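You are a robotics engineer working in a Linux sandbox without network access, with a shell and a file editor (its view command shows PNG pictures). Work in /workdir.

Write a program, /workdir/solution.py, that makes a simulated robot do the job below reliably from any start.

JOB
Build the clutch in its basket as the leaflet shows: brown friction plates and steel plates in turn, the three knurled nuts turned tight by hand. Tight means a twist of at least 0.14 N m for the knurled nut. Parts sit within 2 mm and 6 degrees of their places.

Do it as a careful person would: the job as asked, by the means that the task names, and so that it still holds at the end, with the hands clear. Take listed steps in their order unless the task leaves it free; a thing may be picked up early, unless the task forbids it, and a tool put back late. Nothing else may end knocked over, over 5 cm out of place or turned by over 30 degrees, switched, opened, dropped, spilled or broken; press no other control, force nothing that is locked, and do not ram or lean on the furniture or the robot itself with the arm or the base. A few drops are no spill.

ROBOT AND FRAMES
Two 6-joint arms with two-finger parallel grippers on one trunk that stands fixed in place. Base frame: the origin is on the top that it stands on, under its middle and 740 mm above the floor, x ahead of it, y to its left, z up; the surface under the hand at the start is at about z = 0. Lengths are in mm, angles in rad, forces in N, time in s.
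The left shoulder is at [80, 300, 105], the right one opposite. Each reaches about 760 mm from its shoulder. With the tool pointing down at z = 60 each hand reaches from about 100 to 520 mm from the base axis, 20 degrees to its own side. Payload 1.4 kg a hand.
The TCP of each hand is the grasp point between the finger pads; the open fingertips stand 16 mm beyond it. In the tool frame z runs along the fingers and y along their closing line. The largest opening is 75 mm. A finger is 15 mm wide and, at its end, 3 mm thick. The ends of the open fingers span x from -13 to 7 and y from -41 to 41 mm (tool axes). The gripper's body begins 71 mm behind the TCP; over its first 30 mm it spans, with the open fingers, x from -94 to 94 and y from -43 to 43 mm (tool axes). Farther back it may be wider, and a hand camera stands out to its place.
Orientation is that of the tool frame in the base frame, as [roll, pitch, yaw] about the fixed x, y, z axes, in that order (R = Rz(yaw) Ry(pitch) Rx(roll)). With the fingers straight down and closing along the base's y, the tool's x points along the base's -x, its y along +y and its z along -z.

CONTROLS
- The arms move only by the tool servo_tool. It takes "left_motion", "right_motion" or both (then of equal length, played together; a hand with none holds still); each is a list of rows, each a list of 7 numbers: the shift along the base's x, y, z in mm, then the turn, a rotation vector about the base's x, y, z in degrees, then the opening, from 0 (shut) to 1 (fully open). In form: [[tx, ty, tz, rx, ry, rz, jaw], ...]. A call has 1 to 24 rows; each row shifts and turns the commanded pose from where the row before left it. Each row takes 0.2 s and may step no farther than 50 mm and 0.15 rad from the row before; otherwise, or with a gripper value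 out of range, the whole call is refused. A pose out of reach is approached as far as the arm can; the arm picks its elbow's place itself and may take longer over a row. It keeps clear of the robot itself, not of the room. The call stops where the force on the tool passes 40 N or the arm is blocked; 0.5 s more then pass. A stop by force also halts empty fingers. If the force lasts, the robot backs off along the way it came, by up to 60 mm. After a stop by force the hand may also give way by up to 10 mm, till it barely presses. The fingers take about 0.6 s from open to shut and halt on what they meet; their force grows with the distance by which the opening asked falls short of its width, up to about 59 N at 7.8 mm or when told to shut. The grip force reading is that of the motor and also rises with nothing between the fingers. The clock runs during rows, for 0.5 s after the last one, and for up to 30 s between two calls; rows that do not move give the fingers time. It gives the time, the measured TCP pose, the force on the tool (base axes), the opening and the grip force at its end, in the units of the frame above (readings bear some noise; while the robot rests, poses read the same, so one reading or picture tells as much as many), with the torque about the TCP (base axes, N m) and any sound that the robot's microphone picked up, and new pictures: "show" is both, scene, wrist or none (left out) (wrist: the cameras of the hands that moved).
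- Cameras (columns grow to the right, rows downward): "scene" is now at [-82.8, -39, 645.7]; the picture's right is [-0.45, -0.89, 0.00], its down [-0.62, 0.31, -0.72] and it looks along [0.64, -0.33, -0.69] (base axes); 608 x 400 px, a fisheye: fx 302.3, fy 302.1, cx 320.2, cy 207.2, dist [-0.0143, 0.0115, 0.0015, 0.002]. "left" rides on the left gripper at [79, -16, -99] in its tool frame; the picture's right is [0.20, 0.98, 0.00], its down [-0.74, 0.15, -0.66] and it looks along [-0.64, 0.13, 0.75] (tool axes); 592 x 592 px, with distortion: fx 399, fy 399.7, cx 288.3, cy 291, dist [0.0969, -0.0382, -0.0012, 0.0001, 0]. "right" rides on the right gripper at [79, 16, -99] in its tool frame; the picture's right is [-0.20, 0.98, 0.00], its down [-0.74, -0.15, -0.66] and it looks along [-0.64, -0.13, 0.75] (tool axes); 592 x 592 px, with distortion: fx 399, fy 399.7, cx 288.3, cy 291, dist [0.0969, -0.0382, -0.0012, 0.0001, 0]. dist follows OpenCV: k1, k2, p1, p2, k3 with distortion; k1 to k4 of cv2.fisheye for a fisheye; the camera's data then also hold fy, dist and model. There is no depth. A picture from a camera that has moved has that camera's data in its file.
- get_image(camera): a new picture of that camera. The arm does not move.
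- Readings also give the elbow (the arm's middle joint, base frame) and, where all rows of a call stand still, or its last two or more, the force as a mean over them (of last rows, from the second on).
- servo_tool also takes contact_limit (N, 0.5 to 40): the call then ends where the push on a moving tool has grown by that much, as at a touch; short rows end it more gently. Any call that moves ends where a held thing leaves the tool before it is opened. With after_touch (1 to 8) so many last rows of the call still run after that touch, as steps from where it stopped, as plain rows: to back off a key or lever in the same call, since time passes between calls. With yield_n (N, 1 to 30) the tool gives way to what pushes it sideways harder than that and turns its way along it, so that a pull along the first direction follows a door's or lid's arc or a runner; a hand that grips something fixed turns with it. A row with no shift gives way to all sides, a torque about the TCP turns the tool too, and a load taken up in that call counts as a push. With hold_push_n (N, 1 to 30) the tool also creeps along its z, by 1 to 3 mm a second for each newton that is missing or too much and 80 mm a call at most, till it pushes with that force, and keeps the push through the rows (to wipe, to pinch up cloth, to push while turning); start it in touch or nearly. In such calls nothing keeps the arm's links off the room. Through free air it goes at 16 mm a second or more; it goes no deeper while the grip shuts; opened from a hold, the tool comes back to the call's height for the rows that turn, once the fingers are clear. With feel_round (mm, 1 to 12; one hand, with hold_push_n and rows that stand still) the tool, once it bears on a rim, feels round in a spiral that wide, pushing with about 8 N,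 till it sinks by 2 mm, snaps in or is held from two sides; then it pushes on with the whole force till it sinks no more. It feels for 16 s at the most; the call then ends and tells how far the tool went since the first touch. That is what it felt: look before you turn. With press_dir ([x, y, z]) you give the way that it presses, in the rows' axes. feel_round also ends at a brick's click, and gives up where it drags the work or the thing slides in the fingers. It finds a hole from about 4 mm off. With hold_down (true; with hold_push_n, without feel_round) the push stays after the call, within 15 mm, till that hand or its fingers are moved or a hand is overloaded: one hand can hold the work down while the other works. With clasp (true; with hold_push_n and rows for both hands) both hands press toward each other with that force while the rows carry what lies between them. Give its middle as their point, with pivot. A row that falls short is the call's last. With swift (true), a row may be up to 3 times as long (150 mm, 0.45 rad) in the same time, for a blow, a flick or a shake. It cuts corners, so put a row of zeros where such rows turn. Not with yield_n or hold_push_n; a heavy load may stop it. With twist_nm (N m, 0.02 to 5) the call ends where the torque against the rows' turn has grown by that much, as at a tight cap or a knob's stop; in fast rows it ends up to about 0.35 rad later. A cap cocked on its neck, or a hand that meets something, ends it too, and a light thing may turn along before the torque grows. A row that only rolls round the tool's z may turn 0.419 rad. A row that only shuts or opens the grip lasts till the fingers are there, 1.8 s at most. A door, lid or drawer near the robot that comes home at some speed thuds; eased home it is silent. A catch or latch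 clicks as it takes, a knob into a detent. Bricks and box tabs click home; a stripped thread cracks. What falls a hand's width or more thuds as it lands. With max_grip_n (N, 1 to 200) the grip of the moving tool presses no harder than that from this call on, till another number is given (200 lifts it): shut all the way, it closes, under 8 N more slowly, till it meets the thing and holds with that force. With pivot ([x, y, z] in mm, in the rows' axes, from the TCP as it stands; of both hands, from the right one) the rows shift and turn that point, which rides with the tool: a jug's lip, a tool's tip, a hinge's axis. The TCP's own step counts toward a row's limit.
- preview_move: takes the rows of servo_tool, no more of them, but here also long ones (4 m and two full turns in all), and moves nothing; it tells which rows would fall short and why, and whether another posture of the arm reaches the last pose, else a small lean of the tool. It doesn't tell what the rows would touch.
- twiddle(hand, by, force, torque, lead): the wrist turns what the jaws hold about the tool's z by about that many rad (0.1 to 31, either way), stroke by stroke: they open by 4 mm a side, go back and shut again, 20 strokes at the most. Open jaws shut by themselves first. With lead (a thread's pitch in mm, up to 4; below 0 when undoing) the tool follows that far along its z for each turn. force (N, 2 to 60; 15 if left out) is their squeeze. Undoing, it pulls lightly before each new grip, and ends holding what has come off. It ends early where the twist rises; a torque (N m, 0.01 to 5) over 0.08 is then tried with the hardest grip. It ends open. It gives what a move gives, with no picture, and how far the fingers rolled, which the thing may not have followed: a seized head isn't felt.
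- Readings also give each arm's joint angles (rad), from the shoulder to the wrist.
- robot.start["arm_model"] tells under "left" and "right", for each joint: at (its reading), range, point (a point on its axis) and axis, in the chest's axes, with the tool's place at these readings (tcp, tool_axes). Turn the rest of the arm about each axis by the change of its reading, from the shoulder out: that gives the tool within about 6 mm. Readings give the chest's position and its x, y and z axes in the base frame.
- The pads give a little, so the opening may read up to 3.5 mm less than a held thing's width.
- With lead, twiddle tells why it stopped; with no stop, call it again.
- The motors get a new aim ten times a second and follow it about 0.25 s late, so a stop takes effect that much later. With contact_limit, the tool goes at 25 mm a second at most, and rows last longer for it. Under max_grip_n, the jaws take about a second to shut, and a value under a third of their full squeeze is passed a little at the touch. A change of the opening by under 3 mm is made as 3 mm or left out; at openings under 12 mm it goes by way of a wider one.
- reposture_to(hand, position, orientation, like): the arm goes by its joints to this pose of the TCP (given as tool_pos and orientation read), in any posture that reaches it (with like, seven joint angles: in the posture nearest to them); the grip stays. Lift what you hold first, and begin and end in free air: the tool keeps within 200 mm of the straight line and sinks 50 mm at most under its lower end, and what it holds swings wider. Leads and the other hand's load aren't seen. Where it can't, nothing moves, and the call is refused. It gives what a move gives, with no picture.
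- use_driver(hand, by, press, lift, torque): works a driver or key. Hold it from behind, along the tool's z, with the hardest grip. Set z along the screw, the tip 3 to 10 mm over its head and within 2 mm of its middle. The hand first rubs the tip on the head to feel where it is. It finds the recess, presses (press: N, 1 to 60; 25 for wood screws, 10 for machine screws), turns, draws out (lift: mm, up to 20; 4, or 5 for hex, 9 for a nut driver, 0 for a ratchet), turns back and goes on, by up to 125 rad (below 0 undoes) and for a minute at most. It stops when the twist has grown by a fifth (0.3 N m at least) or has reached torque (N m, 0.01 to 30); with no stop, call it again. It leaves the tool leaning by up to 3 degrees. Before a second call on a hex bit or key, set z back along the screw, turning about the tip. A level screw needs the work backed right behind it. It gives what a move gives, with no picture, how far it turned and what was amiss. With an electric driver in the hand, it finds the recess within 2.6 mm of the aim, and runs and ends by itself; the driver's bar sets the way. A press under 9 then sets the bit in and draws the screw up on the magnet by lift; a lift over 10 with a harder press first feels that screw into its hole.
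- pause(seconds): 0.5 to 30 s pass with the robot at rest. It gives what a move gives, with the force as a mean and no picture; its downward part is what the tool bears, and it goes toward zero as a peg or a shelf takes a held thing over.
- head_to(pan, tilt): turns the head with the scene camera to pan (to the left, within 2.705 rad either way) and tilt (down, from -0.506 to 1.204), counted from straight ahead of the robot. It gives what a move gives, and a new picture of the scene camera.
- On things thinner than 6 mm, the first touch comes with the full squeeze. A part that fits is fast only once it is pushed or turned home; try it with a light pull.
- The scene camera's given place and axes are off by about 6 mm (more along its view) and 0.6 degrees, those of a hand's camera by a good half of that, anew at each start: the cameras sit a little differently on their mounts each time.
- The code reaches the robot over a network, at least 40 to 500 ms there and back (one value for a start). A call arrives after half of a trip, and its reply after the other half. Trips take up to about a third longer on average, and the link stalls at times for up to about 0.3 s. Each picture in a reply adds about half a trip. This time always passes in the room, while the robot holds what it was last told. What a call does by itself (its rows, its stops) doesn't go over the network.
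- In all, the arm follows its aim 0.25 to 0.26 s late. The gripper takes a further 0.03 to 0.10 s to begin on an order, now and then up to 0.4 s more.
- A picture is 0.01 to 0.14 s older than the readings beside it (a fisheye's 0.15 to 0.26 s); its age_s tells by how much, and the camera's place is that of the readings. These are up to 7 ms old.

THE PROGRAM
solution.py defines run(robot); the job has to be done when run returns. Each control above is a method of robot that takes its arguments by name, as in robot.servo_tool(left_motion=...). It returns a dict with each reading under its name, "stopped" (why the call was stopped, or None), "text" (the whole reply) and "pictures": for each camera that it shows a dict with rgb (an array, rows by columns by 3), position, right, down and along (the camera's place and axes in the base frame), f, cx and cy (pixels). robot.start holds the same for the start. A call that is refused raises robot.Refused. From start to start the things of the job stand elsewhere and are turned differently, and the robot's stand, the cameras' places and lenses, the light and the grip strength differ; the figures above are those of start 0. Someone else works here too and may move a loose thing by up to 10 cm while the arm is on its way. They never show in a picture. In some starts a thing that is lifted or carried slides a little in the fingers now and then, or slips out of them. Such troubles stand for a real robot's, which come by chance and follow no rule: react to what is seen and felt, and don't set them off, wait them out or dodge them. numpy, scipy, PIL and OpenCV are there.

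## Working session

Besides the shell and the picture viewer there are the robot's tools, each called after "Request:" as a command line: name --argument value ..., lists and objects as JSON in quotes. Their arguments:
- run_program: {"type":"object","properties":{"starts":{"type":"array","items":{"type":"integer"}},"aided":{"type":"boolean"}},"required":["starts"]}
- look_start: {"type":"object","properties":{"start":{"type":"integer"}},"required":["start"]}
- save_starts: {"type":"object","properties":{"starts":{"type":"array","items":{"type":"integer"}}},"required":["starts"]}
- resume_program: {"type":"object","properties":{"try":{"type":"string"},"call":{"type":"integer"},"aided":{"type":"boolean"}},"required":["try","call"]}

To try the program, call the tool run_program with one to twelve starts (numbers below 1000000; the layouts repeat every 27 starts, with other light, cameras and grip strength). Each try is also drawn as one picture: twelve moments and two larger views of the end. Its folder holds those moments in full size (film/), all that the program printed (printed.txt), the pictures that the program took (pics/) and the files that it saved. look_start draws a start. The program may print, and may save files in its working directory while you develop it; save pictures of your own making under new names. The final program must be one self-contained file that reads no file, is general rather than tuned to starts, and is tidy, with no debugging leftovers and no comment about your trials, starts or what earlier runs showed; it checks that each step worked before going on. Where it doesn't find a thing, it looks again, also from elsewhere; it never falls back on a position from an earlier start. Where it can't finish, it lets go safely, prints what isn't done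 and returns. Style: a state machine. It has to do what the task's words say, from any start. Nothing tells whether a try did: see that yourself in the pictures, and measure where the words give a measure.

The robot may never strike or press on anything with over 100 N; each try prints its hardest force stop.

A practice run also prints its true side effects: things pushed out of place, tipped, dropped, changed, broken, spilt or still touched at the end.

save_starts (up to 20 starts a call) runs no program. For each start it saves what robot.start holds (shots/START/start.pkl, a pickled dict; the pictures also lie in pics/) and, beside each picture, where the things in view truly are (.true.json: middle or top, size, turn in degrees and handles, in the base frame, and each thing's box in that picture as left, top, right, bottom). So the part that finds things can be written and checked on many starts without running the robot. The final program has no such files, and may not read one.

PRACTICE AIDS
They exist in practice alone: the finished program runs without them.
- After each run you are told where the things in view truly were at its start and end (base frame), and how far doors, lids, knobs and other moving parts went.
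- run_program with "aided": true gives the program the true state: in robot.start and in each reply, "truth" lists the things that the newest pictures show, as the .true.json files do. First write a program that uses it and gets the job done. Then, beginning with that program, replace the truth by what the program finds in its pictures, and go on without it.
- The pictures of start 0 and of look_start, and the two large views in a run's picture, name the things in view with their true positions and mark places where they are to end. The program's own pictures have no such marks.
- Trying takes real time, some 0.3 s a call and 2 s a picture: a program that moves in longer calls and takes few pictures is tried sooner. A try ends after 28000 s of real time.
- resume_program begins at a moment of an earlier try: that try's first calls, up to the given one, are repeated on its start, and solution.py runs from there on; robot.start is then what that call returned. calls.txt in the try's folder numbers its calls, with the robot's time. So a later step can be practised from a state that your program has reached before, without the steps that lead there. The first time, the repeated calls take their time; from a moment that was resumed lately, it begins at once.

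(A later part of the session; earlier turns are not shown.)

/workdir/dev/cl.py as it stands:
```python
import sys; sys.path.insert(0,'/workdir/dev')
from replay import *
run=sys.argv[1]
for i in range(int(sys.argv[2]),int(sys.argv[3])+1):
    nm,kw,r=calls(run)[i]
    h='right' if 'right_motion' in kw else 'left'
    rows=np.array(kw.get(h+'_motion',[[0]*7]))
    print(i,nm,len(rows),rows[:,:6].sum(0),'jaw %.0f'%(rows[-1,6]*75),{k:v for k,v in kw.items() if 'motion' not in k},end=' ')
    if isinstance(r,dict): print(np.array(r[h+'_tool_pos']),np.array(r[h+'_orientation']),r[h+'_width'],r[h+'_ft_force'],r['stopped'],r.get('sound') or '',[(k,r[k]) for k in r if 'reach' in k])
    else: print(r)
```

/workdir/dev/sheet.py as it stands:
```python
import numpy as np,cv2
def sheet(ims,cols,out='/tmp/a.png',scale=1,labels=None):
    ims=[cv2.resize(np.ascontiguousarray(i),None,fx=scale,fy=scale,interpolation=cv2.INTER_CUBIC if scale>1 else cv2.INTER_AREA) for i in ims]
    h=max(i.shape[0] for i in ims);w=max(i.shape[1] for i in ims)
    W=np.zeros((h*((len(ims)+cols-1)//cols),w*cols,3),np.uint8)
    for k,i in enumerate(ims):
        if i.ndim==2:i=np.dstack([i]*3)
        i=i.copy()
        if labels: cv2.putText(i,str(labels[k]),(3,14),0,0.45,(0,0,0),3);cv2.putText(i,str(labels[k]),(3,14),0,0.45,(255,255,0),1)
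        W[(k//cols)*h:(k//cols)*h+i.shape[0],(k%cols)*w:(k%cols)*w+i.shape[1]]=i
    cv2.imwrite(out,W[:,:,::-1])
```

```bash
cd /workdir; cat dev/lg.sh dev/around.sh; grep -n "pin" runs/023_start154/log.txt | cut -c1-260 | head -70
```

```text
#!/bin/bash
# lg.sh run [from call] [to call]
awk -v a=${2:-0} -v b=${3:-99999} '/^#/{n=substr($1,2)+0} n>=a&&n<=b' /workdir/runs/$1/log.txt | grep -v " kit " | sed -E 's/^#([0-9]+) t[0-9]+ c[0-9]+ +/\1 /; s/ +/ /g' | grep -v "perceive . + - ~ $" | cut -c1-${W:-210}
#!/bin/bash
# around.sh RUN "pattern" [k-th] [before] [after]
n=$(grep "$2" /workdir/runs/$1/log.txt | sed -n "${3:-1}p" | cut -d# -f2 | cut -d' ' -f1)
/workdir/dev/lg.sh $1 $((n-${4:-8})) $((n+${5:-3}))
28:#30 t92 c38    perceive r + pin(174.8,-357.5,7.5 t90 y-178)s1.6 -  ~ 
239:#202 t418 c96 == inspect pin(174.8,-357.5,7.5 t90 y-178)s1.6TRUE none 
240:#202 t418 c97    plan pin(174.8,-357.5,7.5 t90 y-178)s1.6 None
243:#204 t425 c98    plan pin(175.0,-357.1,7.5 t90 y-172)s1.7 None
244:#204 t425 c98 == make_room pin(175.0,-357.1,7.5 t90 y-172)s1.7TRUE(174.7,-359.9,7.0 t90 y91 z[-1.0, 16.0]) 
245:#204 t425 c98 == rake pin(175.0,-357.1,7.5 t90 y-172)s1.7TRUE(174.7,-359.9,7.0 t90 y91 z[-1.0, 16.0]) 
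247:#210 t433 c98 == inspect pin(172.5,-344.3,7.5 t90 y-172)s0.0TRUE(185.3,-448.3,8.0 t90 y-132 z[-3.0, 18.0]) 
249:#212 t436 c100    perceive r + pin(185.9,-447.7,7.5 t90 y141)s1.3 - pin(172.5,-344.3,7.5 t90 y-172)s0.0 ~ 
251:#212 t436 c100 == inspect pin(185.9,-447.7,7.5 t90 y141)s1.3TRUE(185.3,-448.3,8.0 t90 y-132 z[-3.0, 18.0]) 
252:#212 t436 c100    plan pin(185.9,-447.7,7.5 t90 y141)s1.3 None
255:#214 t440 c100    plan pin(185.3,-447.2,7.5 t90 y150)s1.3 None
256:#214 t440 c100 == make_room pin(185.3,-447.2,7.5 t90 y150)s1.3TRUE(185.3,-448.3,8.0 t90 y-132 z[-3.0, 18.0]) 
257:#214 t440 c100 == rake pin(185.3,-447.2,7.5 t90 y150)s1.3TRUE(185.3,-448.3,8.0 t90 y-132 z[-3.0, 18.0]) 
259:#214 t440 c103 !! TROUBLE there is no way to take the lifter pin
262:#214 t440 c103 == inspect pin(185.3,-447.2,7.5 t90 y150)s1.3TRUE(185.3,-448.3,8.0 t90 y-132 z[-3.0, 18.0]) 
263:#214 t440 c103    plan pin(185.3,-447.2,7.5 t90 y150)s1.3 None
266:#217 t452 c103    plan pin(186.6,-447.3,7.5 t90 y-38)s1.3 None
267:#217 t452 c103 == make_room pin(186.6,-447.3,7.5 t90 y-38)s1.3TRUE(185.3,-448.3,8.0 t90 y-132 z[-3.0, 18.0]) 
268:#217 t452 c103 == rake pin(186.6,-447.3,7.5 t90 y-38)s1.3TRUE(185.3,-448.3,8.0 t90 y-132 z[-3.0, 18.0]) 
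270:#217 t452 c106 !! TROUBLE there is no way to take the lifter pin
273:#217 t452 c106 == inspect pin(186.6,-447.3,7.5 t90 y-38)s1.3TRUE(185.3,-448.3,8.0 t90 y-132 z[-3.0, 18.0]) 
274:#217 t452 c106    plan pin(186.6,-447.3,7.5 t90 y-38)s1.3 None
277:#220 t463 c107    plan pin(185.7,-447.6,7.5 t90 y-28)s1.3 None
278:#220 t463 c107 == make_room pin(185.7,-447.6,7.5 t90 y-28)s1.3TRUE(185.3,-448.3,8.0 t90 y-132 z[-3.0, 18.0]) 
279:#220 t463 c107 == rake pin(185.7,-447.6,7.5 t90 y-28)s1.3TRUE(185.3,-448.3,8.0 t90 y-132 z[-3.0, 18.0]) 
281:#220 t463 c110 !! TROUBLE there is no way to take the lifter pin
284:#220 t463 c110 == inspect pin(185.7,-447.6,7.5 t90 y-28)s1.3TRUE(185.3,-448.3,8.0 t90 y-132 z[-3.0, 18.0]) 
285:#220 t463 c110    plan pin(185.7,-447.6,7.5 t90 y-28)s1.3 None
288:#222 t469 c110    plan pin(185.5,-447.2,7.4 t90 y-44)s1.3 None
289:#222 t469 c110 == make_room pin(185.5,-447.2,7.4 t90 y-44)s1.3TRUE(185.3,-448.3,8.0 t90 y-132 z[-3.0, 18.0]) 
290:#222 t469 c110 == rake pin(185.5,-447.2,7.4 t90 y-44)s1.3TRUE(185.3,-448.3,8.0 t90 y-132 z[-3.0, 18.0]) 
292:#222 t469 c113 !! TROUBLE there is no way to take the lifter pin
425:#299 t675 c146    perceive r + pin(184.9,-447.3,7.5 t90 y-103)s1.2 -  ~ 
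427:#299 t675 c146 == inspect pin(184.9,-447.3,7.5 t90 y-103)s1.2TRUE(185.3,-448.3,8.0 t90 y-132 z[-3.0, 18.0]) 
428:#299 t675 c146    plan pin(184.9,-447.3,7.5 t90 y-103)s1.2 None
431:#302 t683 c146    plan pin(185.7,-447.3,7.5 t90 y-79)s1.4 None
432:#302 t683 c146 == make_room pin(185.7,-447.3,7.5 t90 y-79)s1.4TRUE(185.3,-448.3,8.0 t90 y-132 z[-3.0, 18.0]) 
433:#302 t683 c146 == rake pin(185.7,-447.3,7.5 t90 y-79)s1.4TRUE(185.3,-448.3,8.0 t90 y-132 z[-3.0, 18.0]) 
435:#302 t683 c149 !! TROUBLE there is no way to take the lifter pin
438:#302 t683 c149 == inspect pin(185.7,-447.3,7.5 t90 y-79)s1.4TRUE(185.3,-448.3,8.0 t90 y-132 z[-3.0, 18.0]) 
439:#302 t683 c149    plan pin(185.7,-447.3,7.5 t90 y-79)s1.4 None
442:#305 t695 c149    plan pin(186.0,-447.5,7.5 t90 y-68)s1.3 None
443:#305 t695 c149 == make_room pin(186.0,-447.5,7.5 t90 y-68)s1.3TRUE(185.3,-448.3,8.0 t90 y-132 z[-3.0, 18.0]) 
444:#305 t695 c149 == rake pin(186.0,-447.5,7.5 t90 y-68)s1.3TRUE(185.3,-448.3,8.0 t90 y-132 z[-3.0, 18.0]) 
446:#305 t695 c152 !! TROUBLE there is no way to take the lifter pin
449:#305 t695 c152 == inspect pin(186.0,-447.5,7.5 t90 y-68)s1.3TRUE(185.3,-448.3,8.0 t90 y-132 z[-3.0, 18.0]) 
450:#305 t695 c152    plan pin(186.0,-447.5,7.5 t90 y-68)s1.3 None
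453:#308 t705 c153    plan pin(185.8,-447.4,7.5 t90 y-96)s1.3 None
454:#308 t705 c153 == make_room pin(185.8,-447.4,7.5 t90 y-96)s1.3TRUE(185.3,-448.3,8.0 t90 y-132 z[-3.0, 18.0]) 
455:#308 t705 c153 == rake pin(185.8,-447.4,7.5 t90 y-96)s1.3TRUE(185.3,-448.3,8.0 t90 y-132 z[-3.0, 18.0]) 
457:#308 t705 c156 !! TROUBLE there is no way to take the lifter pin
460:#308 t705 c156 == inspect pin(185.8,-447.4,7.5 t90 y-96)s1.3TRUE(185.3,-448.3,8.0 t90 y-132 z[-3.0, 18.0]) 
461:#308 t705 c156    plan pin(185.8,-447.4,7.5 t90 y-96)s1.3 None
464:#310 t712 c156    plan pin(185.4,-447.1,7.5 t90 y-68)s1.3 None
465:#310 t712 c156 == make_room pin(185.4,-447.1,7.5 t90 y-68)s1.3TRUE(185.3,-448.3,8.0 t90 y-132 z[-3.0, 18.0]) 
466:#310 t712 c156 == rake pin(185.4,-447.1,7.5 t90 y-68)s1.3TRUE(185.3,-448.3,8.0 t90 y-132 z[-3.0, 18.0]) 
468:#310 t712 c159 !! TROUBLE there is no way to take the lifter pin
486:#319 t736 c163    perceive r + pin(1.3,465.4,7.5 t90 y36)s0.6 -  ~ 
502:#334 t766 c167    perceive r +  - pin(1.3,465.4,7.5 t90 y36)s0.6 ~ 
540:#352 t809 c174    perceive r + pin(185.9,-447.5,7.5 t90 y149)s1.4 -  ~ 
542:#352 t809 c174 == inspect pin(185.9,-447.5,7.5 t90 y149)s1.4TRUE(185.3,-448.3,8.0 t90 y-132 z[-3.0, 18.0]) 
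543:#352 t809 c174    plan pin(185.9,-447.5,7.5 t90 y149)s1.4 None
545:#354 t812 c175    perceive r +  -  ~ pin(188.3,-446.6,7.5 t90 y-140)s1.3
546:#354 t812 c175    plan pin(188.3,-446.6,7.5 t90 y-140)s1.3 None
547:#354 t812 c175 == make_room pin(188.3,-446.6,7.5 t90 y-140)s1.3TRUE(185.3,-448.3,8.0 t90 y-132 z[-3.0, 18.0]) 
548:#354 t812 c175 == rake pin(188.3,-446.6,7.5 t90 y-140)s1.3TRUE(185.3,-448.3,8.0 t90 y-132 z[-3.0, 18.0]) 
550:#354 t812 c177 !! TROUBLE there is no way to take the lifter pin
553:#354 t812 c177 == inspect pin(188.3,-446.6,7.5 t90 y-140)s1.3TRUE(185.3,-448.3,8.0 t90 y-132 z[-3.0, 18.0]) 
554:#354 t812 c177    plan pin(188.3,-446.6,7.5 t90 y-140)s1.3 None
557:#357 t824 c178    plan pin(187.0,-447.3,7.5 t90 y-127)s1.3 None
```

```bash
cd /workdir; for r in runs/023_*; do echo $r; grep "twists" $r/log.txt | awk '{printf "%s:%s ", $5,$9}'; echo; done
```

```text
runs/023_start132
None:0.045 200:0.278 None:0.032 200:0.208 None:0.058 200:0.285 
runs/023_start133
None:0.035 200:0.344 None:0.035 200:0.315 None:0.065 200:0.356 
runs/023_start134
None:0.060 200:0.289 None:0.050 200:0.334 None:0.059 200:0.269 
runs/023_start139
None:0.053 200:0.322 None:0.057 200:0.352 None:0.088 200:0.282 
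runs/023_start142
None:0.047 200:0.374 None:0.036 200:0.339 None:0.037 200:0.356 
runs/023_start144
None:0.060 200:0.311 None:0.038 200:0.335 None:0.057 200:0.289 
runs/023_start146
None:0.059 200:0.385 None:0.037 200:0.341 None:0.048 200:0.337 
runs/023_start147
None:0.037 200:0.280 None:0.065 200:0.320 None:0.054 200:0.255 
runs/023_start149
None:0.047 200:0.326 None:0.060 200:0.292 None:0.032 200:0.311 
runs/023_start150
None:0.055 200:0.232 None:0.038 200:0.275 None:0.044 200:0.246 
runs/023_start154

runs/023_start158
None:0.073 200:0.296 None:0.040 200:0.302 None:0.040 200:0.285 
```

```bash
cd /workdir; dev/lg.sh 023_start154 200 214; python dev/cl.py 023_start154 203 212; cat dev/crop.py; cat src/b_shapes.py
```

```text
200 grip 35 -> 34.6 tool (0.1,-0.8,89.6 t180 y178)
201 == check 
202 seated bear 0.63 n0 (-0.3,-0.5,74.2 t3 y0) off [-0.3 -0.5 -0.3|-2.6 0.9 0.0] TRUE(-0.7,-0.7,75.0 t0 y-131 z[70.0, 80.0]) turn 0.1
202 == choose todo10
202 == inspect pin(174.8,-357.5,7.5 t90 y-178)s1.6TRUE none 
202 plan pin(174.8,-357.5,7.5 t90 y-178)s1.6 None
204 plan pin(175.0,-357.1,7.5 t90 y-172)s1.7 None
204 == make_room pin(175.0,-357.1,7.5 t90 y-172)s1.7TRUE(174.7,-359.9,7.0 t90 y91 z[-1.0, 16.0]) 
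204 == rake pin(175.0,-357.1,7.5 t90 y-172)s1.7TRUE(174.7,-359.9,7.0 t90 y91 z[-1.0, 16.0]) 
204 raking ('(180.4,-356.4,21.4 t124 y26)', '(177.9,-343.6,21.4 t124 y26)', array([-0.08, 1.27, 0.63, 0.22, 1.76, 1.69]))
210 == inspect pin(172.5,-344.3,7.5 t90 y-172)s0.0TRUE(185.3,-448.3,8.0 t90 y-132 z[-3.0, 18.0]) 
212 perceive r + pin(185.9,-447.7,7.5 t90 y141)s1.3 - pin(172.5,-344.3,7.5 t90 y-172)s0.0 ~ 
212 == choose todo10
212 == inspect pin(185.9,-447.7,7.5 t90 y141)s1.3TRUE(185.3,-448.3,8.0 t90 y-132 z[-3.0, 18.0]) 
212 plan pin(185.9,-447.7,7.5 t90 y141)s1.3 None
214 plan pin(185.3,-447.2,7.5 t90 y150)s1.3 None
214 == make_room pin(185.3,-447.2,7.5 t90 y150)s1.3TRUE(185.3,-448.3,8.0 t90 y-132 z[-3.0, 18.0]) 
214 == rake pin(185.3,-447.2,7.5 t90 y150)s1.3TRUE(185.3,-448.3,8.0 t90 y-132 z[-3.0, 18.0]) 
214 raking None
214 !! TROUBLE there is no way to take the lifter pin
214 == recover 
214 == choose todo10
214 == inspect pin(185.3,-447.2,7.5 t90 y150)s1.3TRUE(185.3,-448.3,8.0 t90 y-132 z[-3.0, 18.0]) 
214 plan pin(185.3,-447.2,7.5 t90 y150)s1.3 None
203 servo_tool 23 [ 288.63 -115.02  -25.59   70.66  -41.02 -136.24] jaw 75 {} [ 706.7 -331.4  104. ] [ 2.27 -0.25  1.31] 74.5 [1.8, 0.8, 1.5] None  []
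204 servo_tool 1 [0. 0. 0. 0. 0. 0.] jaw 75 {'show': 'wrist'} [ 706.7 -331.8  104.2] [ 2.27 -0.25  1.31] 74.5 [-0.1, -0.1, 0.5] None  []
205 servo_tool 4 [ 87.89 -14.99 -26.81 -16.62  -7.38  -3.65] jaw 0 {} [ 792.8 -348.9   71.3] [ 2.07 -0.02  1.27] 0.0 [-15.5, 1.6, 0.1] None  []
206 servo_tool 3 [ -0.07   0.58 -26.95   0.02   1.87   0.05] jaw 0 {} [ 794.1 -347.    50.7] [ 2.09 -0.    1.27] 0.0 [-15.5, 0.7, 0.8] None  []
207 servo_tool 1 [-0.22 -0.23 -2.15  0.04  0.35 -0.1 ] jaw 0 {} [ 794.4 -347.3   48.2] [ 2.1  -0.    1.27] 0.0 [-17.6, 1.4, 0.8] None  []
208 servo_tool 3 [ -0.84   0.04 -17.25   0.11   1.07  -0.03] jaw 0 {} [ 793.8 -348.6   34.2] [2.11 0.   1.27] 0.0 [7.9, -1.0, 0.6] None  []
209 servo_tool 3 [-10.1    8.47  -1.82  -0.06  -0.1   -0.08] jaw 0 {} [ 784.9 -341.7   27.9] [2.11 0.   1.27] 0.0 [5.8, -0.6, -0.2] None  []
210 servo_tool 3 [ 1.31 -0.09 40.9  -0.18 -2.58 -0.  ] jaw 0 {} [ 784.8 -340.6   64.5] [ 2.08 -0.01  1.27] 0.0 [10.1, -1.4, -0.9] None  []
211 servo_tool 4 [-89.86  13.61  33.91  16.67   7.53   4.2 ] jaw 75 {} [ 695.  -325.4   97.6] [ 2.29 -0.25  1.31] 74.5 [10.1, -1.1, -0.7] None  []
212 servo_tool 1 [0. 0. 0. 0. 0. 0.] jaw 75 {'show': 'wrist'} [ 694.9 -325.    96.8] [ 2.29 -0.25  1.31] 74.5 [1.8, 0.7, -0.7] None  []
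"""crop.py RUN [-w] calls... : crops at the fingers (or whole pictures with -w)"""
import sys; sys.path.insert(0,'/workdir/dev')
import pickle,cv2
from sheet import sheet
a=sys.argv[2:];whole='-w' in a;want=[int(x) for x in a if x!='-w']
f=open(f'/workdir/runs/{sys.argv[1]}/calls.pkl','rb');ims={};i=0
while i<=max(want):
    n,kw,r=pickle.load(f)
    if i in want:
        p=cv2.imdecode(list(r['pictures'].values())[0]['rgb'],1)[::-1,::-1];ims[i]=p if whole else p[230:450,180:420]
    i+=1
sheet([ims[i] for i in want],3 if whole else 4,scale=.85 if whole else 1.6,labels=want)

# ---------------------------------------------------------------- models of the things

class Shape:
    """A solid of turned profiles and convex blocks, with points along the edges that show."""

    def __init__(self, step=1.5):
        self.step = step
        self.points, self.tangents = np.zeros((0, 3)), np.zeros((0, 3))
        self.cones, self.blocks, self.corners, self.skins = [], [], [], {}

    def edge(self, points, tangents):
        self.points = np.vstack([self.points, points])
        self.tangents = np.vstack([self.tangents, tangents])
        return self

    def circle(self, r, z, at=(0, 0), arc=(0, 360)):
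        first, last = radians(arc)
        n = max(4, int(max(r, 3) * (last - first) / self.step))
        a = first + (np.arange(n) + 0.5) * (last - first) / n
        return self.edge(np.c_[at[0] + r * cos(a), at[1] + r * sin(a), 0 * a + z], np.c_[-sin(a), cos(a), 0 * a])

    def line(self, a, b):
        a, b = np.array(a, float), np.array(b, float)
        n = max(1, int(norm(b - a) / self.step + 0.37))
        return self.edge(a + np.outer((np.arange(n) + 0.5) / n, b - a), np.tile(unit(b - a), (n, 1)))

    def lathe(self, profile, rims, at=(0, 0), sides=True):
        """A profile of (r, z) turned about the vertical; rims lists the profile's points that show as edges."""
        for k in rims:
            self.circle(*profile[k], at)
        self.cones += [(*at, *a, *b, sides) for a, b in zip(profile, profile[1:])]
        return self

    def block(self, corners, edges=(), turn=0):
        corners = np.array(corners, float) @ rz(radians(turn)).T
        self.corners.append(corners)
        self.blocks.append(faces(corners))
        for path in edges:
            for a, b in zip(path, path[1:]):
                self.line(corners[a], corners[b])
        return self

    def outline(self, eye):
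        """Edge points and tangents, with the flanks of the turned solids as they show from the eye."""
        points, tangents = [self.points], [self.tangents]
        for x, y, r0, z0, r1, z1, sides in self.cones:
            if not sides or z1 - z0 < 1.4:
                continue
            e = eye[:2] - (x, y)
            k = (r0 + (r1 - r0) * (eye[2] - z0) / (z1 - z0)) / (norm(e) + 1e-9)
            if abs(k) >= 1:
                continue
            n = max(1, int((z1 - z0) / self.step + 0.37))
            for a in np.arctan2(e[1], e[0]) + np.array([-1, 1]) * np.arccos(k):
                low, high = (np.array([x + r * cos(a), y + r * sin(a), z]) for r, z in ((r0 + .02, z0), (r1 + .02, z1)))
                points.append(low + np.outer((np.arange(n) + 0.5) / n, high - low))
                tangents.append(np.tile(unit(high - low), (n, 1)))
        return np.vstack(points), np.vstack(tangents)

    def hides(self, eye, P, grow=-0.15):
        """Which of the points P the solid hides from the eye."""
        length = norm(eye - P, axis=1)
        D = (eye - P) / length[:, None]
        hidden = np.zeros(len(P), bool)
        with np.errstate(all='ignore'):
            for x, y, r0, z0, r1, z1, _ in self.cones:
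                X, Y = P[:, 0] - x, P[:, 1] - y
                if abs(z1 - z0) < 1e-3:
                    t = (z0 - P[:, 2]) / D[:, 2]
                    r = np.hypot(X + t * D[:, 0], Y + t * D[:, 1])
                    hidden |= (t > 0.5) & (t < length) & (r > min(r0, r1)) & (r < max(r0, r1))
                    continue
                slope = (r1 - r0) / (z1 - z0)
                r, w = r0 + slope * (P[:, 2] - z0), slope * D[:, 2]
                a, b = D[:, 0] ** 2 + D[:, 1] ** 2 - w * w, X * D[:, 0] + Y * D[:, 1] - r * w
                root = np.sqrt(b * b - a * (X * X + Y * Y - r * r))
                for t in ((root - b) / a, (-root - b) / a):
                    z = P[:, 2] + t * D[:, 2]
                    hidden |= (t > 0.5) & (t < length) & (z > min(z0, z1)) & (z < max(z0, z1))
            for planes in self.blocks:
                d = planes[:, :3] @ D.T
                t = (grow - planes[:, :3] @ P.T - planes[:, 3:]) / np.where(np.abs(d) < 1e-9, 1e-9, d)
                hidden |= np.maximum(np.where(d < 0, t, 0).max(0), 0) < np.minimum(np.where(d < 0, 1e9, t).min(0), length)
        return hidden

    def skin(self, step):
        """Points all over the surface, about a step apart."""
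        if step not in self.skins:
            points = []
            for x, y, r0, z0, r1, z1, _ in self.cones:
                for t in np.linspace(0, 1, int(np.hypot(r1 - r0, z1 - z0) / step) + 2):
                    r = r0 + t * (r1 - r0)
                    a = np.linspace(0, 2 * pi, int(2 * pi * r / step) + 6, endpoint=False)
                    points.append(np.c_[x + r * cos(a), y + r * sin(a), 0 * a + z0 + t * (z1 - z0)])
            for corners in self.corners:
                for a, b, c in corners[ConvexHull(corners).simplices]:
                    n = int(max(norm(a - b), norm(b - c), norm(c - a)) / step) + 2
                    s, t = (g.ravel() for g in np.meshgrid(*[np.linspace(0, 1, n)] * 2))
                    points.append((a + np.outer(s, b - a) + np.outer(t, c - a))[s + t < 1.0001])
            points = np.vstack(points)
            self.skins[step] = points[np.unique((points / (0.6 * step)).round(), axis=0, return_index=True)[1]]
        return self.skins[step]

    def size(self):
        """Centre and radius of a ball round the solid."""
        if 'ball' not in self.skins:
            points = self.skin(8)
            centre = (points.min(0) + points.max(0)) / 2
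            self.skins['ball'] = centre, norm(points - centre, axis=1).max() + 2
        return self.skins['ball']


POSTS = [rz(k * 2 * pi / 3) @ [26.45, 0, 0] for k in range(3)]
HUB_TOP, STUD_TOP, STACK_FLOOR = 57.45, 102.0, 36.5
PITCH = 1.0                     # of the studs' thread


def base_shape():
    s = Shape().block(box((-67.85, 67.85), (-67.85, 67.85), (7, 0)), [(0, 1, 2, 3, 0)])
    for at in product((-60.4, 60.4), repeat=2):
        s.circle(4.2, 7.3, at)
    return s


def basket_shape():
    s = Shape().lathe([(63.5, 7), (63.5, 19), (58, 19), (58, 24), (0, 24)], (), sides=False)
    s.lathe([(51, 35.5), (51, STACK_FLOOR), (34.1, STACK_FLOOR), (34.1, 54.5), (32, HUB_TOP), (0, HUB_TOP)],
            (1, 3, 4), sides=False)
    levels = ((52.5, 8.93, 24), (57.55, 8.93, 24), (52.5, 8.93, 57.8), (57.55, 8.93, 57.8),
              (55.15, 14.65, 62), (57.55, 14.65, 62))
    for k, side in product(range(6), (1, -1)):
        corners = []
        for r, half_slot, z in levels:
            a = pi / 6 - np.arcsin(half_slot / r)
            corners += [(r, 0, z), (r * cos(a), side * r * sin(a), z)]
        s.block(corners, [(1, 5, 9, 11, 7, 3), (4, 5, 7), (8, 9), (10, 11)], 60 * k)
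    spline = [(r, y, z) for z in (STACK_FLOOR, 53.75) for r in (33.1, 37.8) for y in (-4.5, 4.5)]
    spline += [(r, y, HUB_TOP) for r in (33.5, 31.5) for y in (-0.6, 0.6)]
    for k in range(12):
        s.block(spline, [(2, 6, 8), (3, 7, 9), (6, 7), (2, 3)], 15 + 30 * k)
    for post in POSTS:
        s.lathe([(5, HUB_TOP), (5, 86.5), (3, 88.5), (3, 101.3), (2.3, STUD_TOP), (0, STUD_TOP)], (0, 1, 4), post[:2])
    return s


def stand_shape():
    s = Shape(2).lathe([(24, 0), (24, 3), (0, 3)], (1,)).circle(3, 3.2)
    for k in range(3):
        s.block(box((20, 55), (-3, 3), (12, 0)), [(0, 1, 2, 3, 0), (1, 5), (2, 6)], 120 * k)
    return s


def rack_shape():
    s = Shape(3).block(box((-22, 22), (-150, 150), (12, 0)), [(0, 1, 2, 3, 0)])
    for at in product((-16, 16), (-144, 144)):
        s.circle(2.7, 12.2, at)
    return s


def friction_shape():
    s = Shape().lathe([(51, -1.5), (51, 1.5), (38.5, 1.5), (38.5, -1.5), (51, -1.5)], ())
    s.circle(50.3, 1.5).circle(39, 1.5)
    for k in range(6):
        s.block(box((50.4, 57.5), (-7.75, 7.75), (1.5, -1.5)), [(0, 1, 2, 3)], 30 + 60 * k)
    for k in range(24):
        R = rz(radians(15 * k + 0.9))
        s.line(R @ [39, 0, 1.5], R @ [50.3, 0, 1.5])
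    return s


def steel_shape():
    s = Shape().lathe([(51, -1), (51, 1), (38.5, 1), (38.5, -1), (51, -1)], (0, 1))
    tooth = [(r, y, z) for z in (1, -1) for r, y in ((38.3, 3.65), (35, 3.25), (35, -3.25), (38.3, -3.65))]
    for k in range(12):
        s.circle(38.5, 1, arc=(30 * k + 5.4, 30 * k + 24.6)).block(tooth, [(0, 1, 2, 3)], 30 * k)
    return s


def pressure_shape():
    s = Shape().lathe([(0, -10), (51, -10), (51, -4), (15.7, -4), (15.7, 10), (14.3, 10), (13.3, 9), (13.3, 5), (0, 5)],
                      (1, 2, 3, 4, 5))
    for post in POSTS:
        s.circle(5.55, -4, post[:2])
    return s


def finger_shape(width):
    sections = ((16, -5, 7, 0, 2.8), (-10.5, -27.6, 6.6, 0.7, 7.7), (-35, -50.1, 6.9, 2.4, 17.6), (-71, -94, 7, 0, 18))
    s = Shape(1)
    for side in (1, -1):
        rings = [box((x0, x1), side * (width / 2 + np.array([y0, y1])), (z,)) for z, x0, x1, y0, y1 in sections]
        for k, edges in enumerate(([(4, 0, 1, 2, 6)], [(0, 4), (2, 6)], [])):
            s.block(np.vstack(rings[k:k + 2]), edges)
    return s


def turned(profile, rims):
    return Shape(0.8).lathe(profile, rims)


@dataclass(eq=False)
class Kind:
    """A kind of part. Its origin is its middle, its z the axis that points up once it is built in."""
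    name: str
    count: int
    shape: Shape
    radius: float
    half: float                 # half of its height
    colour: str
    bites: tuple                # how far below its top the fingertips reach, best first
    waist: tuple = None         # radius and middle height of the band that the fingers hold
    fold: int = 0               # degrees after which it looks the same again; 0 if it is round
    either_way: bool = True     # the same when upside down


FRICTION = Kind('friction plate', 4, friction_shape(), 51, 1.5, 'brown', (5.5, 2.6), fold=60)
STEEL = Kind('steel plate', 3, steel_shape(), 51, 1, 'metal', (5, 1.7), fold=30)
PRESSURE = Kind('pressure plate', 1, pressure_shape(), 51, 10, 'metal', (10, 7), (15.7, 4), 120, False)
BEARING = Kind('release bearing', 1, turned(
    [(4.9, -5), (12.3, -5), (13, -4.4), (13, 4.4), (12.9, 5), (10.6, 5), (7.3, 5), (4.9, 5), (4.9, -5)], (0, 1, 4, 5, 6, 7))
    .circle(10.6, -5).circle(7.3, -5), 13, 5, 'metal', (5.5, 7.5, 3.8), (13, 0))
PIN = Kind('lifter pin', 1, turned(
    [(0, -10.25), (4.55, -10.25), (4.55, -1.25), (7.5, -1.25), (7.5, 9.2), (6, 10.25), (0, 10.25)], (1, 3, 5)),
    7.5, 10.25, 'grey', (9, 6), (7.5, 4), either_way=False)
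SPRING = Kind('spring', 3, turned(
    [(5.7, -14), (8.25, -14), (8.1, -13), (8.1, 13), (8.4, 14), (5.7, 14), (5.7, -14)], (0, 1, 4, 5)),
    8.5, 14, 'red', (11, 7), (8.5, 5))
RETAINER = Kind('spring retainer', 3, turned(
    [(4.05, -2), (9.3, -2), (9.8, -1.6), (9.8, 1.6), (9.95, 2), (4.05, 2), (3.3, 0.8), (3.3, -0.8), (4.05, -2)], (0, 1, 4, 5)),
    10, 2, 'grey', (6.5, 3.6), (10, 0))
NUT = Kind('knurled nut', 3, turned(
    [(3, -7), (6.1, -7), (6.1, -3.4), (9.4, -3.4), (9.85, -2.8), (9.85, 6.4), (9.6, 7), (3, 7), (3, -7)], (0, 1, 2, 3, 6, 7)),
    10, 7, 'yellow', (9.5, 6), (10, 2), either_way=False)
PLATES = (FRICTION, STEEL, PRESSURE)
SMALL = (BEARING, PIN, SPRING, RETAINER, NUT)

BASE, BASKET, STAND, RACK = base_shape(), basket_shape(), stand_shape(), rack_shape()
STANDS = list(product((-110, 30), (-305, -165, 165, 305)))
FIXED = ([(BASE, pose())] + [(STAND, pose(None, (x, y, 0))) for x, y in STANDS]
         + [(RACK, pose(None, (135, y, 0))) for y in (-240, 240)])
POCKETS = {NUT: [(135, -y, 10) for y in (115, 165, 215)], RETAINER: [(135, y, 20) for y in (115, 165, 215)]}

# The bench that the fixture is screwed to, and what stands on it.
BENCH = np.array([(-360, -700), (420, 700)])
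WALL = Shape().block(box((415, 440), (-760, 760), (0, 500)))
BINS = Shape().block(box((226, 405), (-625, -398), (0, 78)))
LEAFLET = Shape(5).block([(x, y, z) for x, z in ((0, 0), (134, 265), (193, 0)) for y in (-210, 210)], [(0, 1, 3, 2, 0)])
POLE = Shape().lathe([(52, 0), (52, 12), (32, 12), (32, 620), (0, 620)], ())
ARM_PLATE = Shape().block(box((-38, 38), (-104, 104), (0, 5)))
ARM_FOOT = Shape().lathe([(45, 0), (45, 110), (0, 110)], ())
ARM_COLUMN = Shape().lathe([(45, 0), (45, 70), (68, 140), (68, 420), (0, 420)], ())


@dataclass(eq=False)
class Part:
    kind: Kind
    T: np.ndarray
    sure: float = 0.0           # pixels to a millimetre in the best picture that its model has fitted
    view: np.ndarray = None     # the camera's pose in the last picture that showed it
    score: float = 0.0          # how well its model fitted there
    built: bool = False
    tries: int = 0              # how often something has gone wrong with it
    balked: bool = False        # it would not go into its place as it was held
    moves: int = 0              # how often it has been put down
    barred: list = field(default_factory=list)   # tool poses that have failed on it

    @property
    def p(self):
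        return self.T[:3, 3]
```

```bash
cd /workdir; python dev/crop.py 023_start154 -w 204 212 214
```

```text
(no output)
```

View /tmp/a.png

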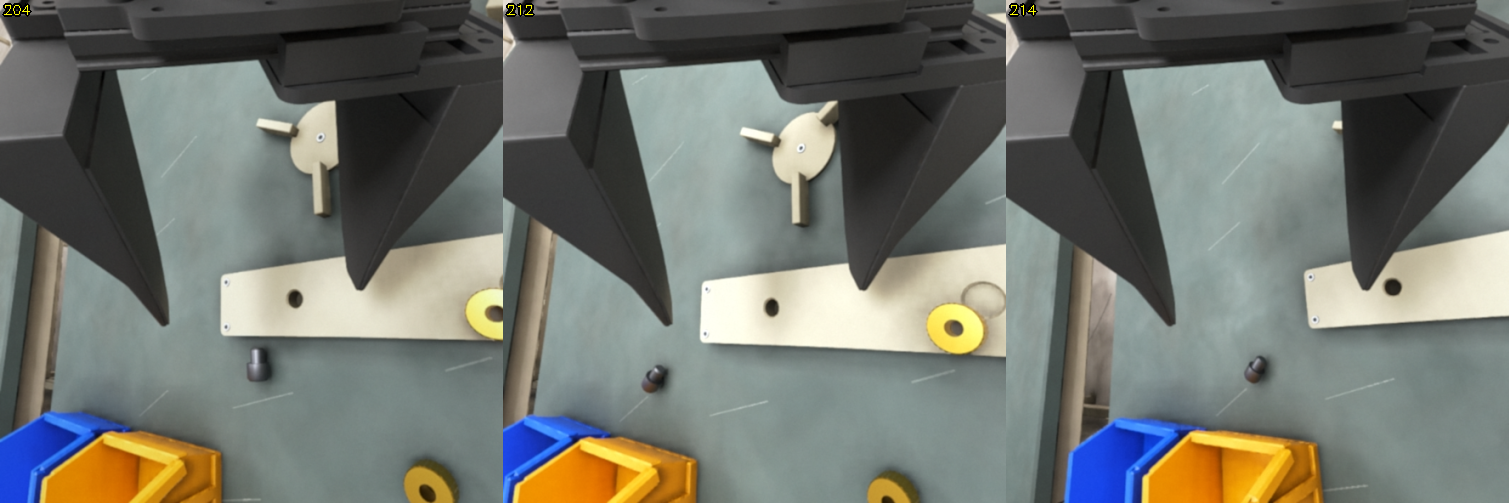

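```bash
cd /workdir; for r in runs/01[89]_* runs/02[03]_*; do n=$(grep -c "== rake" $r/log.txt 2>/dev/null); [ "$n" != "0" ] && [ -n "$n" ] && echo $r $n; done; for r in 019_start100 023_start149 023_start150; do echo $r; dev/lg.sh $r | grep -A2 "== rake" | grep -v "^--" | cut -c1-170; done
```

```text
runs/018_start14 3
runs/018_start15 1
runs/018_start19 5
runs/018_start4 1
runs/018_start7 2
runs/019_start100 11
runs/019_start85 1
runs/019_start88 1
runs/019_start90 1
runs/019_start95 2
runs/019_start96 1
runs/023_start132 6
runs/023_start139 1
runs/023_start142 1
runs/023_start144 1
runs/023_start149 2
runs/023_start150 1
runs/023_start154 25
019_start100
207 == rake pin(175.2,-359.7,7.5 t91 y-170)s1.7TRUE(174.7,-359.9,7.0 t90 y91 z[-1.0, 16.0]) 
207 raking ('(182.2,-360.9,20.7 t124 y26)', '(178.8,-343.2,20.7 t124 y26)', array([-0.08, 1.32, 0.55, 0.26, 1.77, 1.68]))
214 == inspect pin(171.7,-342.1,7.5 t91 y-170)s0.0TRUE(176.1,-357.1,7.0 t90 y92 z[-3.0, 18.0]) 
218 == rake pin(175.2,-354.4,7.5 t90 y-177)s1.7TRUE(176.1,-357.1,7.0 t90 y92 z[-3.0, 18.0]) 
218 raking ('(182.1,-355.7,20.7 t124 y26)', '(178.6,-338.0,20.7 t124 y26)', array([-0.08, 1.28, 0.63, 0.22, 1.77, 1.68]))
224 == inspect pin(171.6,-336.8,7.5 t90 y-177)s0.0TRUE(173.9,-347.9,7.0 t90 y96 z[-1.0, 16.0]) 
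226 == rake pin(173.7,-345.8,7.5 t90 y-174)s2.0TRUE(173.9,-347.9,7.0 t90 y96 z[-1.0, 16.0]) 
226 raking ('(179.5,-345.8,21.4 t124 y12)', '(185.8,-326.8,21.4 t124 y12)', array([-0.01, 1.26, 0.63, 0.3 , 2.03, 1.89]))
232 == inspect pin(179.9,-326.8,7.5 t90 y-174)s0.0TRUE(178.2,-336.6,8.0 t90 y98 z[-3.0, 18.0]) 
234 == rake pin(177.7,-335.7,7.5 t91 y-172)s2.0TRUE(178.2,-336.6,8.0 t90 y98 z[-3.0, 18.0]) 
234 raking ('(183.0,-338.7,20.6 t124 y-137)', '(188.5,-210.8,20.6 t124 y-137)', array([ 0.03, 1.24, 0.7 , 0.18, 1.62, -1.56]))
242 == inspect pin(183.2,-207.8,7.5 t91 y-172)s0.0TRUE(173.2,-314.7,8.0 t90 y-100 z[-2.0, 17.0]) 
248 == rake pin(174.0,-314.4,7.5 t90 y-20)s1.9TRUE(173.2,-314.7,8.0 t90 y-100 z[-2.0, 17.0]) 
248 raking ('(183.6,-316.9,21.3 t130 y44)', '(186.9,-189.0,21.3 t130 y44)', array([-0.1 , 1.22, 0.67, 0.33, 1.5 , 1.5 ]))
256 == inspect pin(177.2,-186.4,7.5 t90 y-20)s0.0TRUE(172.5,-295.6,7.0 t90 y98 z[-3.0, 18.0]) 
263 == rake pin(172.3,-295.0,7.5 t90 y5)s1.8TRUE(172.5,-295.6,7.0 t90 y98 z[-3.0, 18.0]) 
263 raking ('(179.0,-298.3,20.1 t136 y22)', '(179.6,-218.3,20.1 t136 y22)', array([-0.01, 1.15, 0.72, 0.49, 1.83, 1.84]))
269 == inspect pin(172.9,-215.0,7.5 t90 y5)s0.0TRUE(169.7,-265.9,7.0 t90 y-77 z[-3.0, 18.0]) 
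275 == rake pin(169.0,-264.0,7.4 t90 y-161)s1.9TRUE(169.7,-265.9,7.0 t90 y-77 z[-3.0, 18.0]) 
275 raking ('(175.6,-265.2,20.5 t130 y24)', '(175.2,-245.2,20.5 t130 y24)', array([0.04, 0.93, 1.21, 0.11, 1.87, 1.81]))
281 == inspect pin(168.5,-244.0,7.4 t90 y-161)s0.0TRUE(167.6,-256.7,7.0 t90 y-75 z[-1.0, 16.0]) 
283 == rake pin(168.0,-256.0,7.4 t91 y-166)s2.2TRUE(167.6,-256.7,7.0 t90 y-75 z[-1.0, 16.0]) 
283 raking ('(175.0,-256.1,21.6 t124 y-103)', '(155.6,-251.5,21.6 t124 y-103)', array([-0.03, 0.9 , 1.35, -0.05, 1.09, -1.95]))
290 == inspect pin(148.5,-251.4,7.4 t91 y-166)s0.0TRUE(172.5,-258.8,8.0 t90 y-49 z[-1.0, 16.0]) 
301 == rake pin(172.4,-257.4,7.4 t91 y-142)s2.0TRUE(172.5,-258.8,8.0 t90 y-49 z[-1.0, 16.0]) 
301 raking ('(176.2,-261.0,20.0 t136 y24)', '(174.0,-193.1,20.0 t136 y24)', array([0.03, 0.98, 1.06, 0.31, 1.82, 1.83]))
307 == inspect pin(170.1,-189.4,7.4 t91 y-142)s0.0TRUE(171.1,-206.5,8.0 t90 y-62 z[-1.0, 16.0]) 
314 == rake pin(171.4,-205.2,7.5 t90 y22)s2.1TRUE(171.1,-206.5,8.0 t90 y-62 z[-1.0, 16.0]) 
314 raking ('(173.8,-208.1,20.6 t130 y20)', '(177.1,-188.4,20.6 t130 y20)', array([0.13, 0.8 , 1.46, 0.05, 1.98, 1.93]))
321 == inspect pin(174.7,-185.5,7.5 t90 y22)s0.0TRUE(173.9,-192.3,7.0 t90 y116 z[-1.0, 16.0]) 
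691 == rake nut(221.0,-261.0,6.6 t2 y-1)s2.2TRUE(225.8,-257.0,7.0 t0 y14 z[0.0, 14.0]) 
691 raking ('(229.0,-265.5,20.4 t130 y49)', '(185.0,-227.8,20.4 t130 y49)', array([-0. , 1.19, 0.72, 0.3 , 1.5 , 1.49]))
698 == inspect nut(176.9,-223.3,6.6 t2 y-1)s0.0TRUE(185.6,-220.9,7.0 t0 y14 z[0.0, 14.0]) 
023_start149
266 == rake pin(185.4,-298.7,10.2 t1 y1)s1.9TRUE(186.0,-297.7,10.0 t0 y129 z[0.0, 21.0]) 
266 raking ('(189.3,-301.3,27.3 t124 y30)', '(171.6,-235.6,27.3 t124 y30)', array([-0.01, 1.18, 0.8 , 0.25, 1.75, 1.69]))
272 == inspect pin(167.7,-233.0,10.2 t1 y1)s0.0TRUE(171.1,-247.5,10.0 t0 y128 z[0.0, 21.0]) 
641 == rake nut(216.5,-251.3,6.9 t1 y-1)s1.9TRUE(26.2,-0.7,100.0 t0 y65 z[93.0, 107.0]) 
641 raking ('(223.8,-255.0,20.7 t124 y50)', '(183.4,-220.7,20.7 t124 y50)', array([0. , 1.21, 0.77, 0.24, 1.49, 1.51]))
647 == inspect nut(176.1,-217.0,6.9 t1 y-1)s0.0TRUE(26.2,-0.7,100.0 t0 y65 z[93.0, 107.0]) 
023_start150
442 == rake nut(227.3,-232.9,6.9 t1 y-0)s1.9TRUE(238.5,-223.7,7.0 t0 y-33 z[0.0, 14.0]) 
442 raking ('(235.5,-237.2,20.7 t130 y51)', '(186.2,-198.0,20.7 t130 y51)', array([0.04, 1.11, 0.88, 0.23, 1.52, 1.55]))
448 == inspect nut(178.0,-193.7,6.9 t1 y-0)s0.0TRUE(192.0,-188.6,7.0 t0 y-33 z[0.0, 14.0]) 
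```

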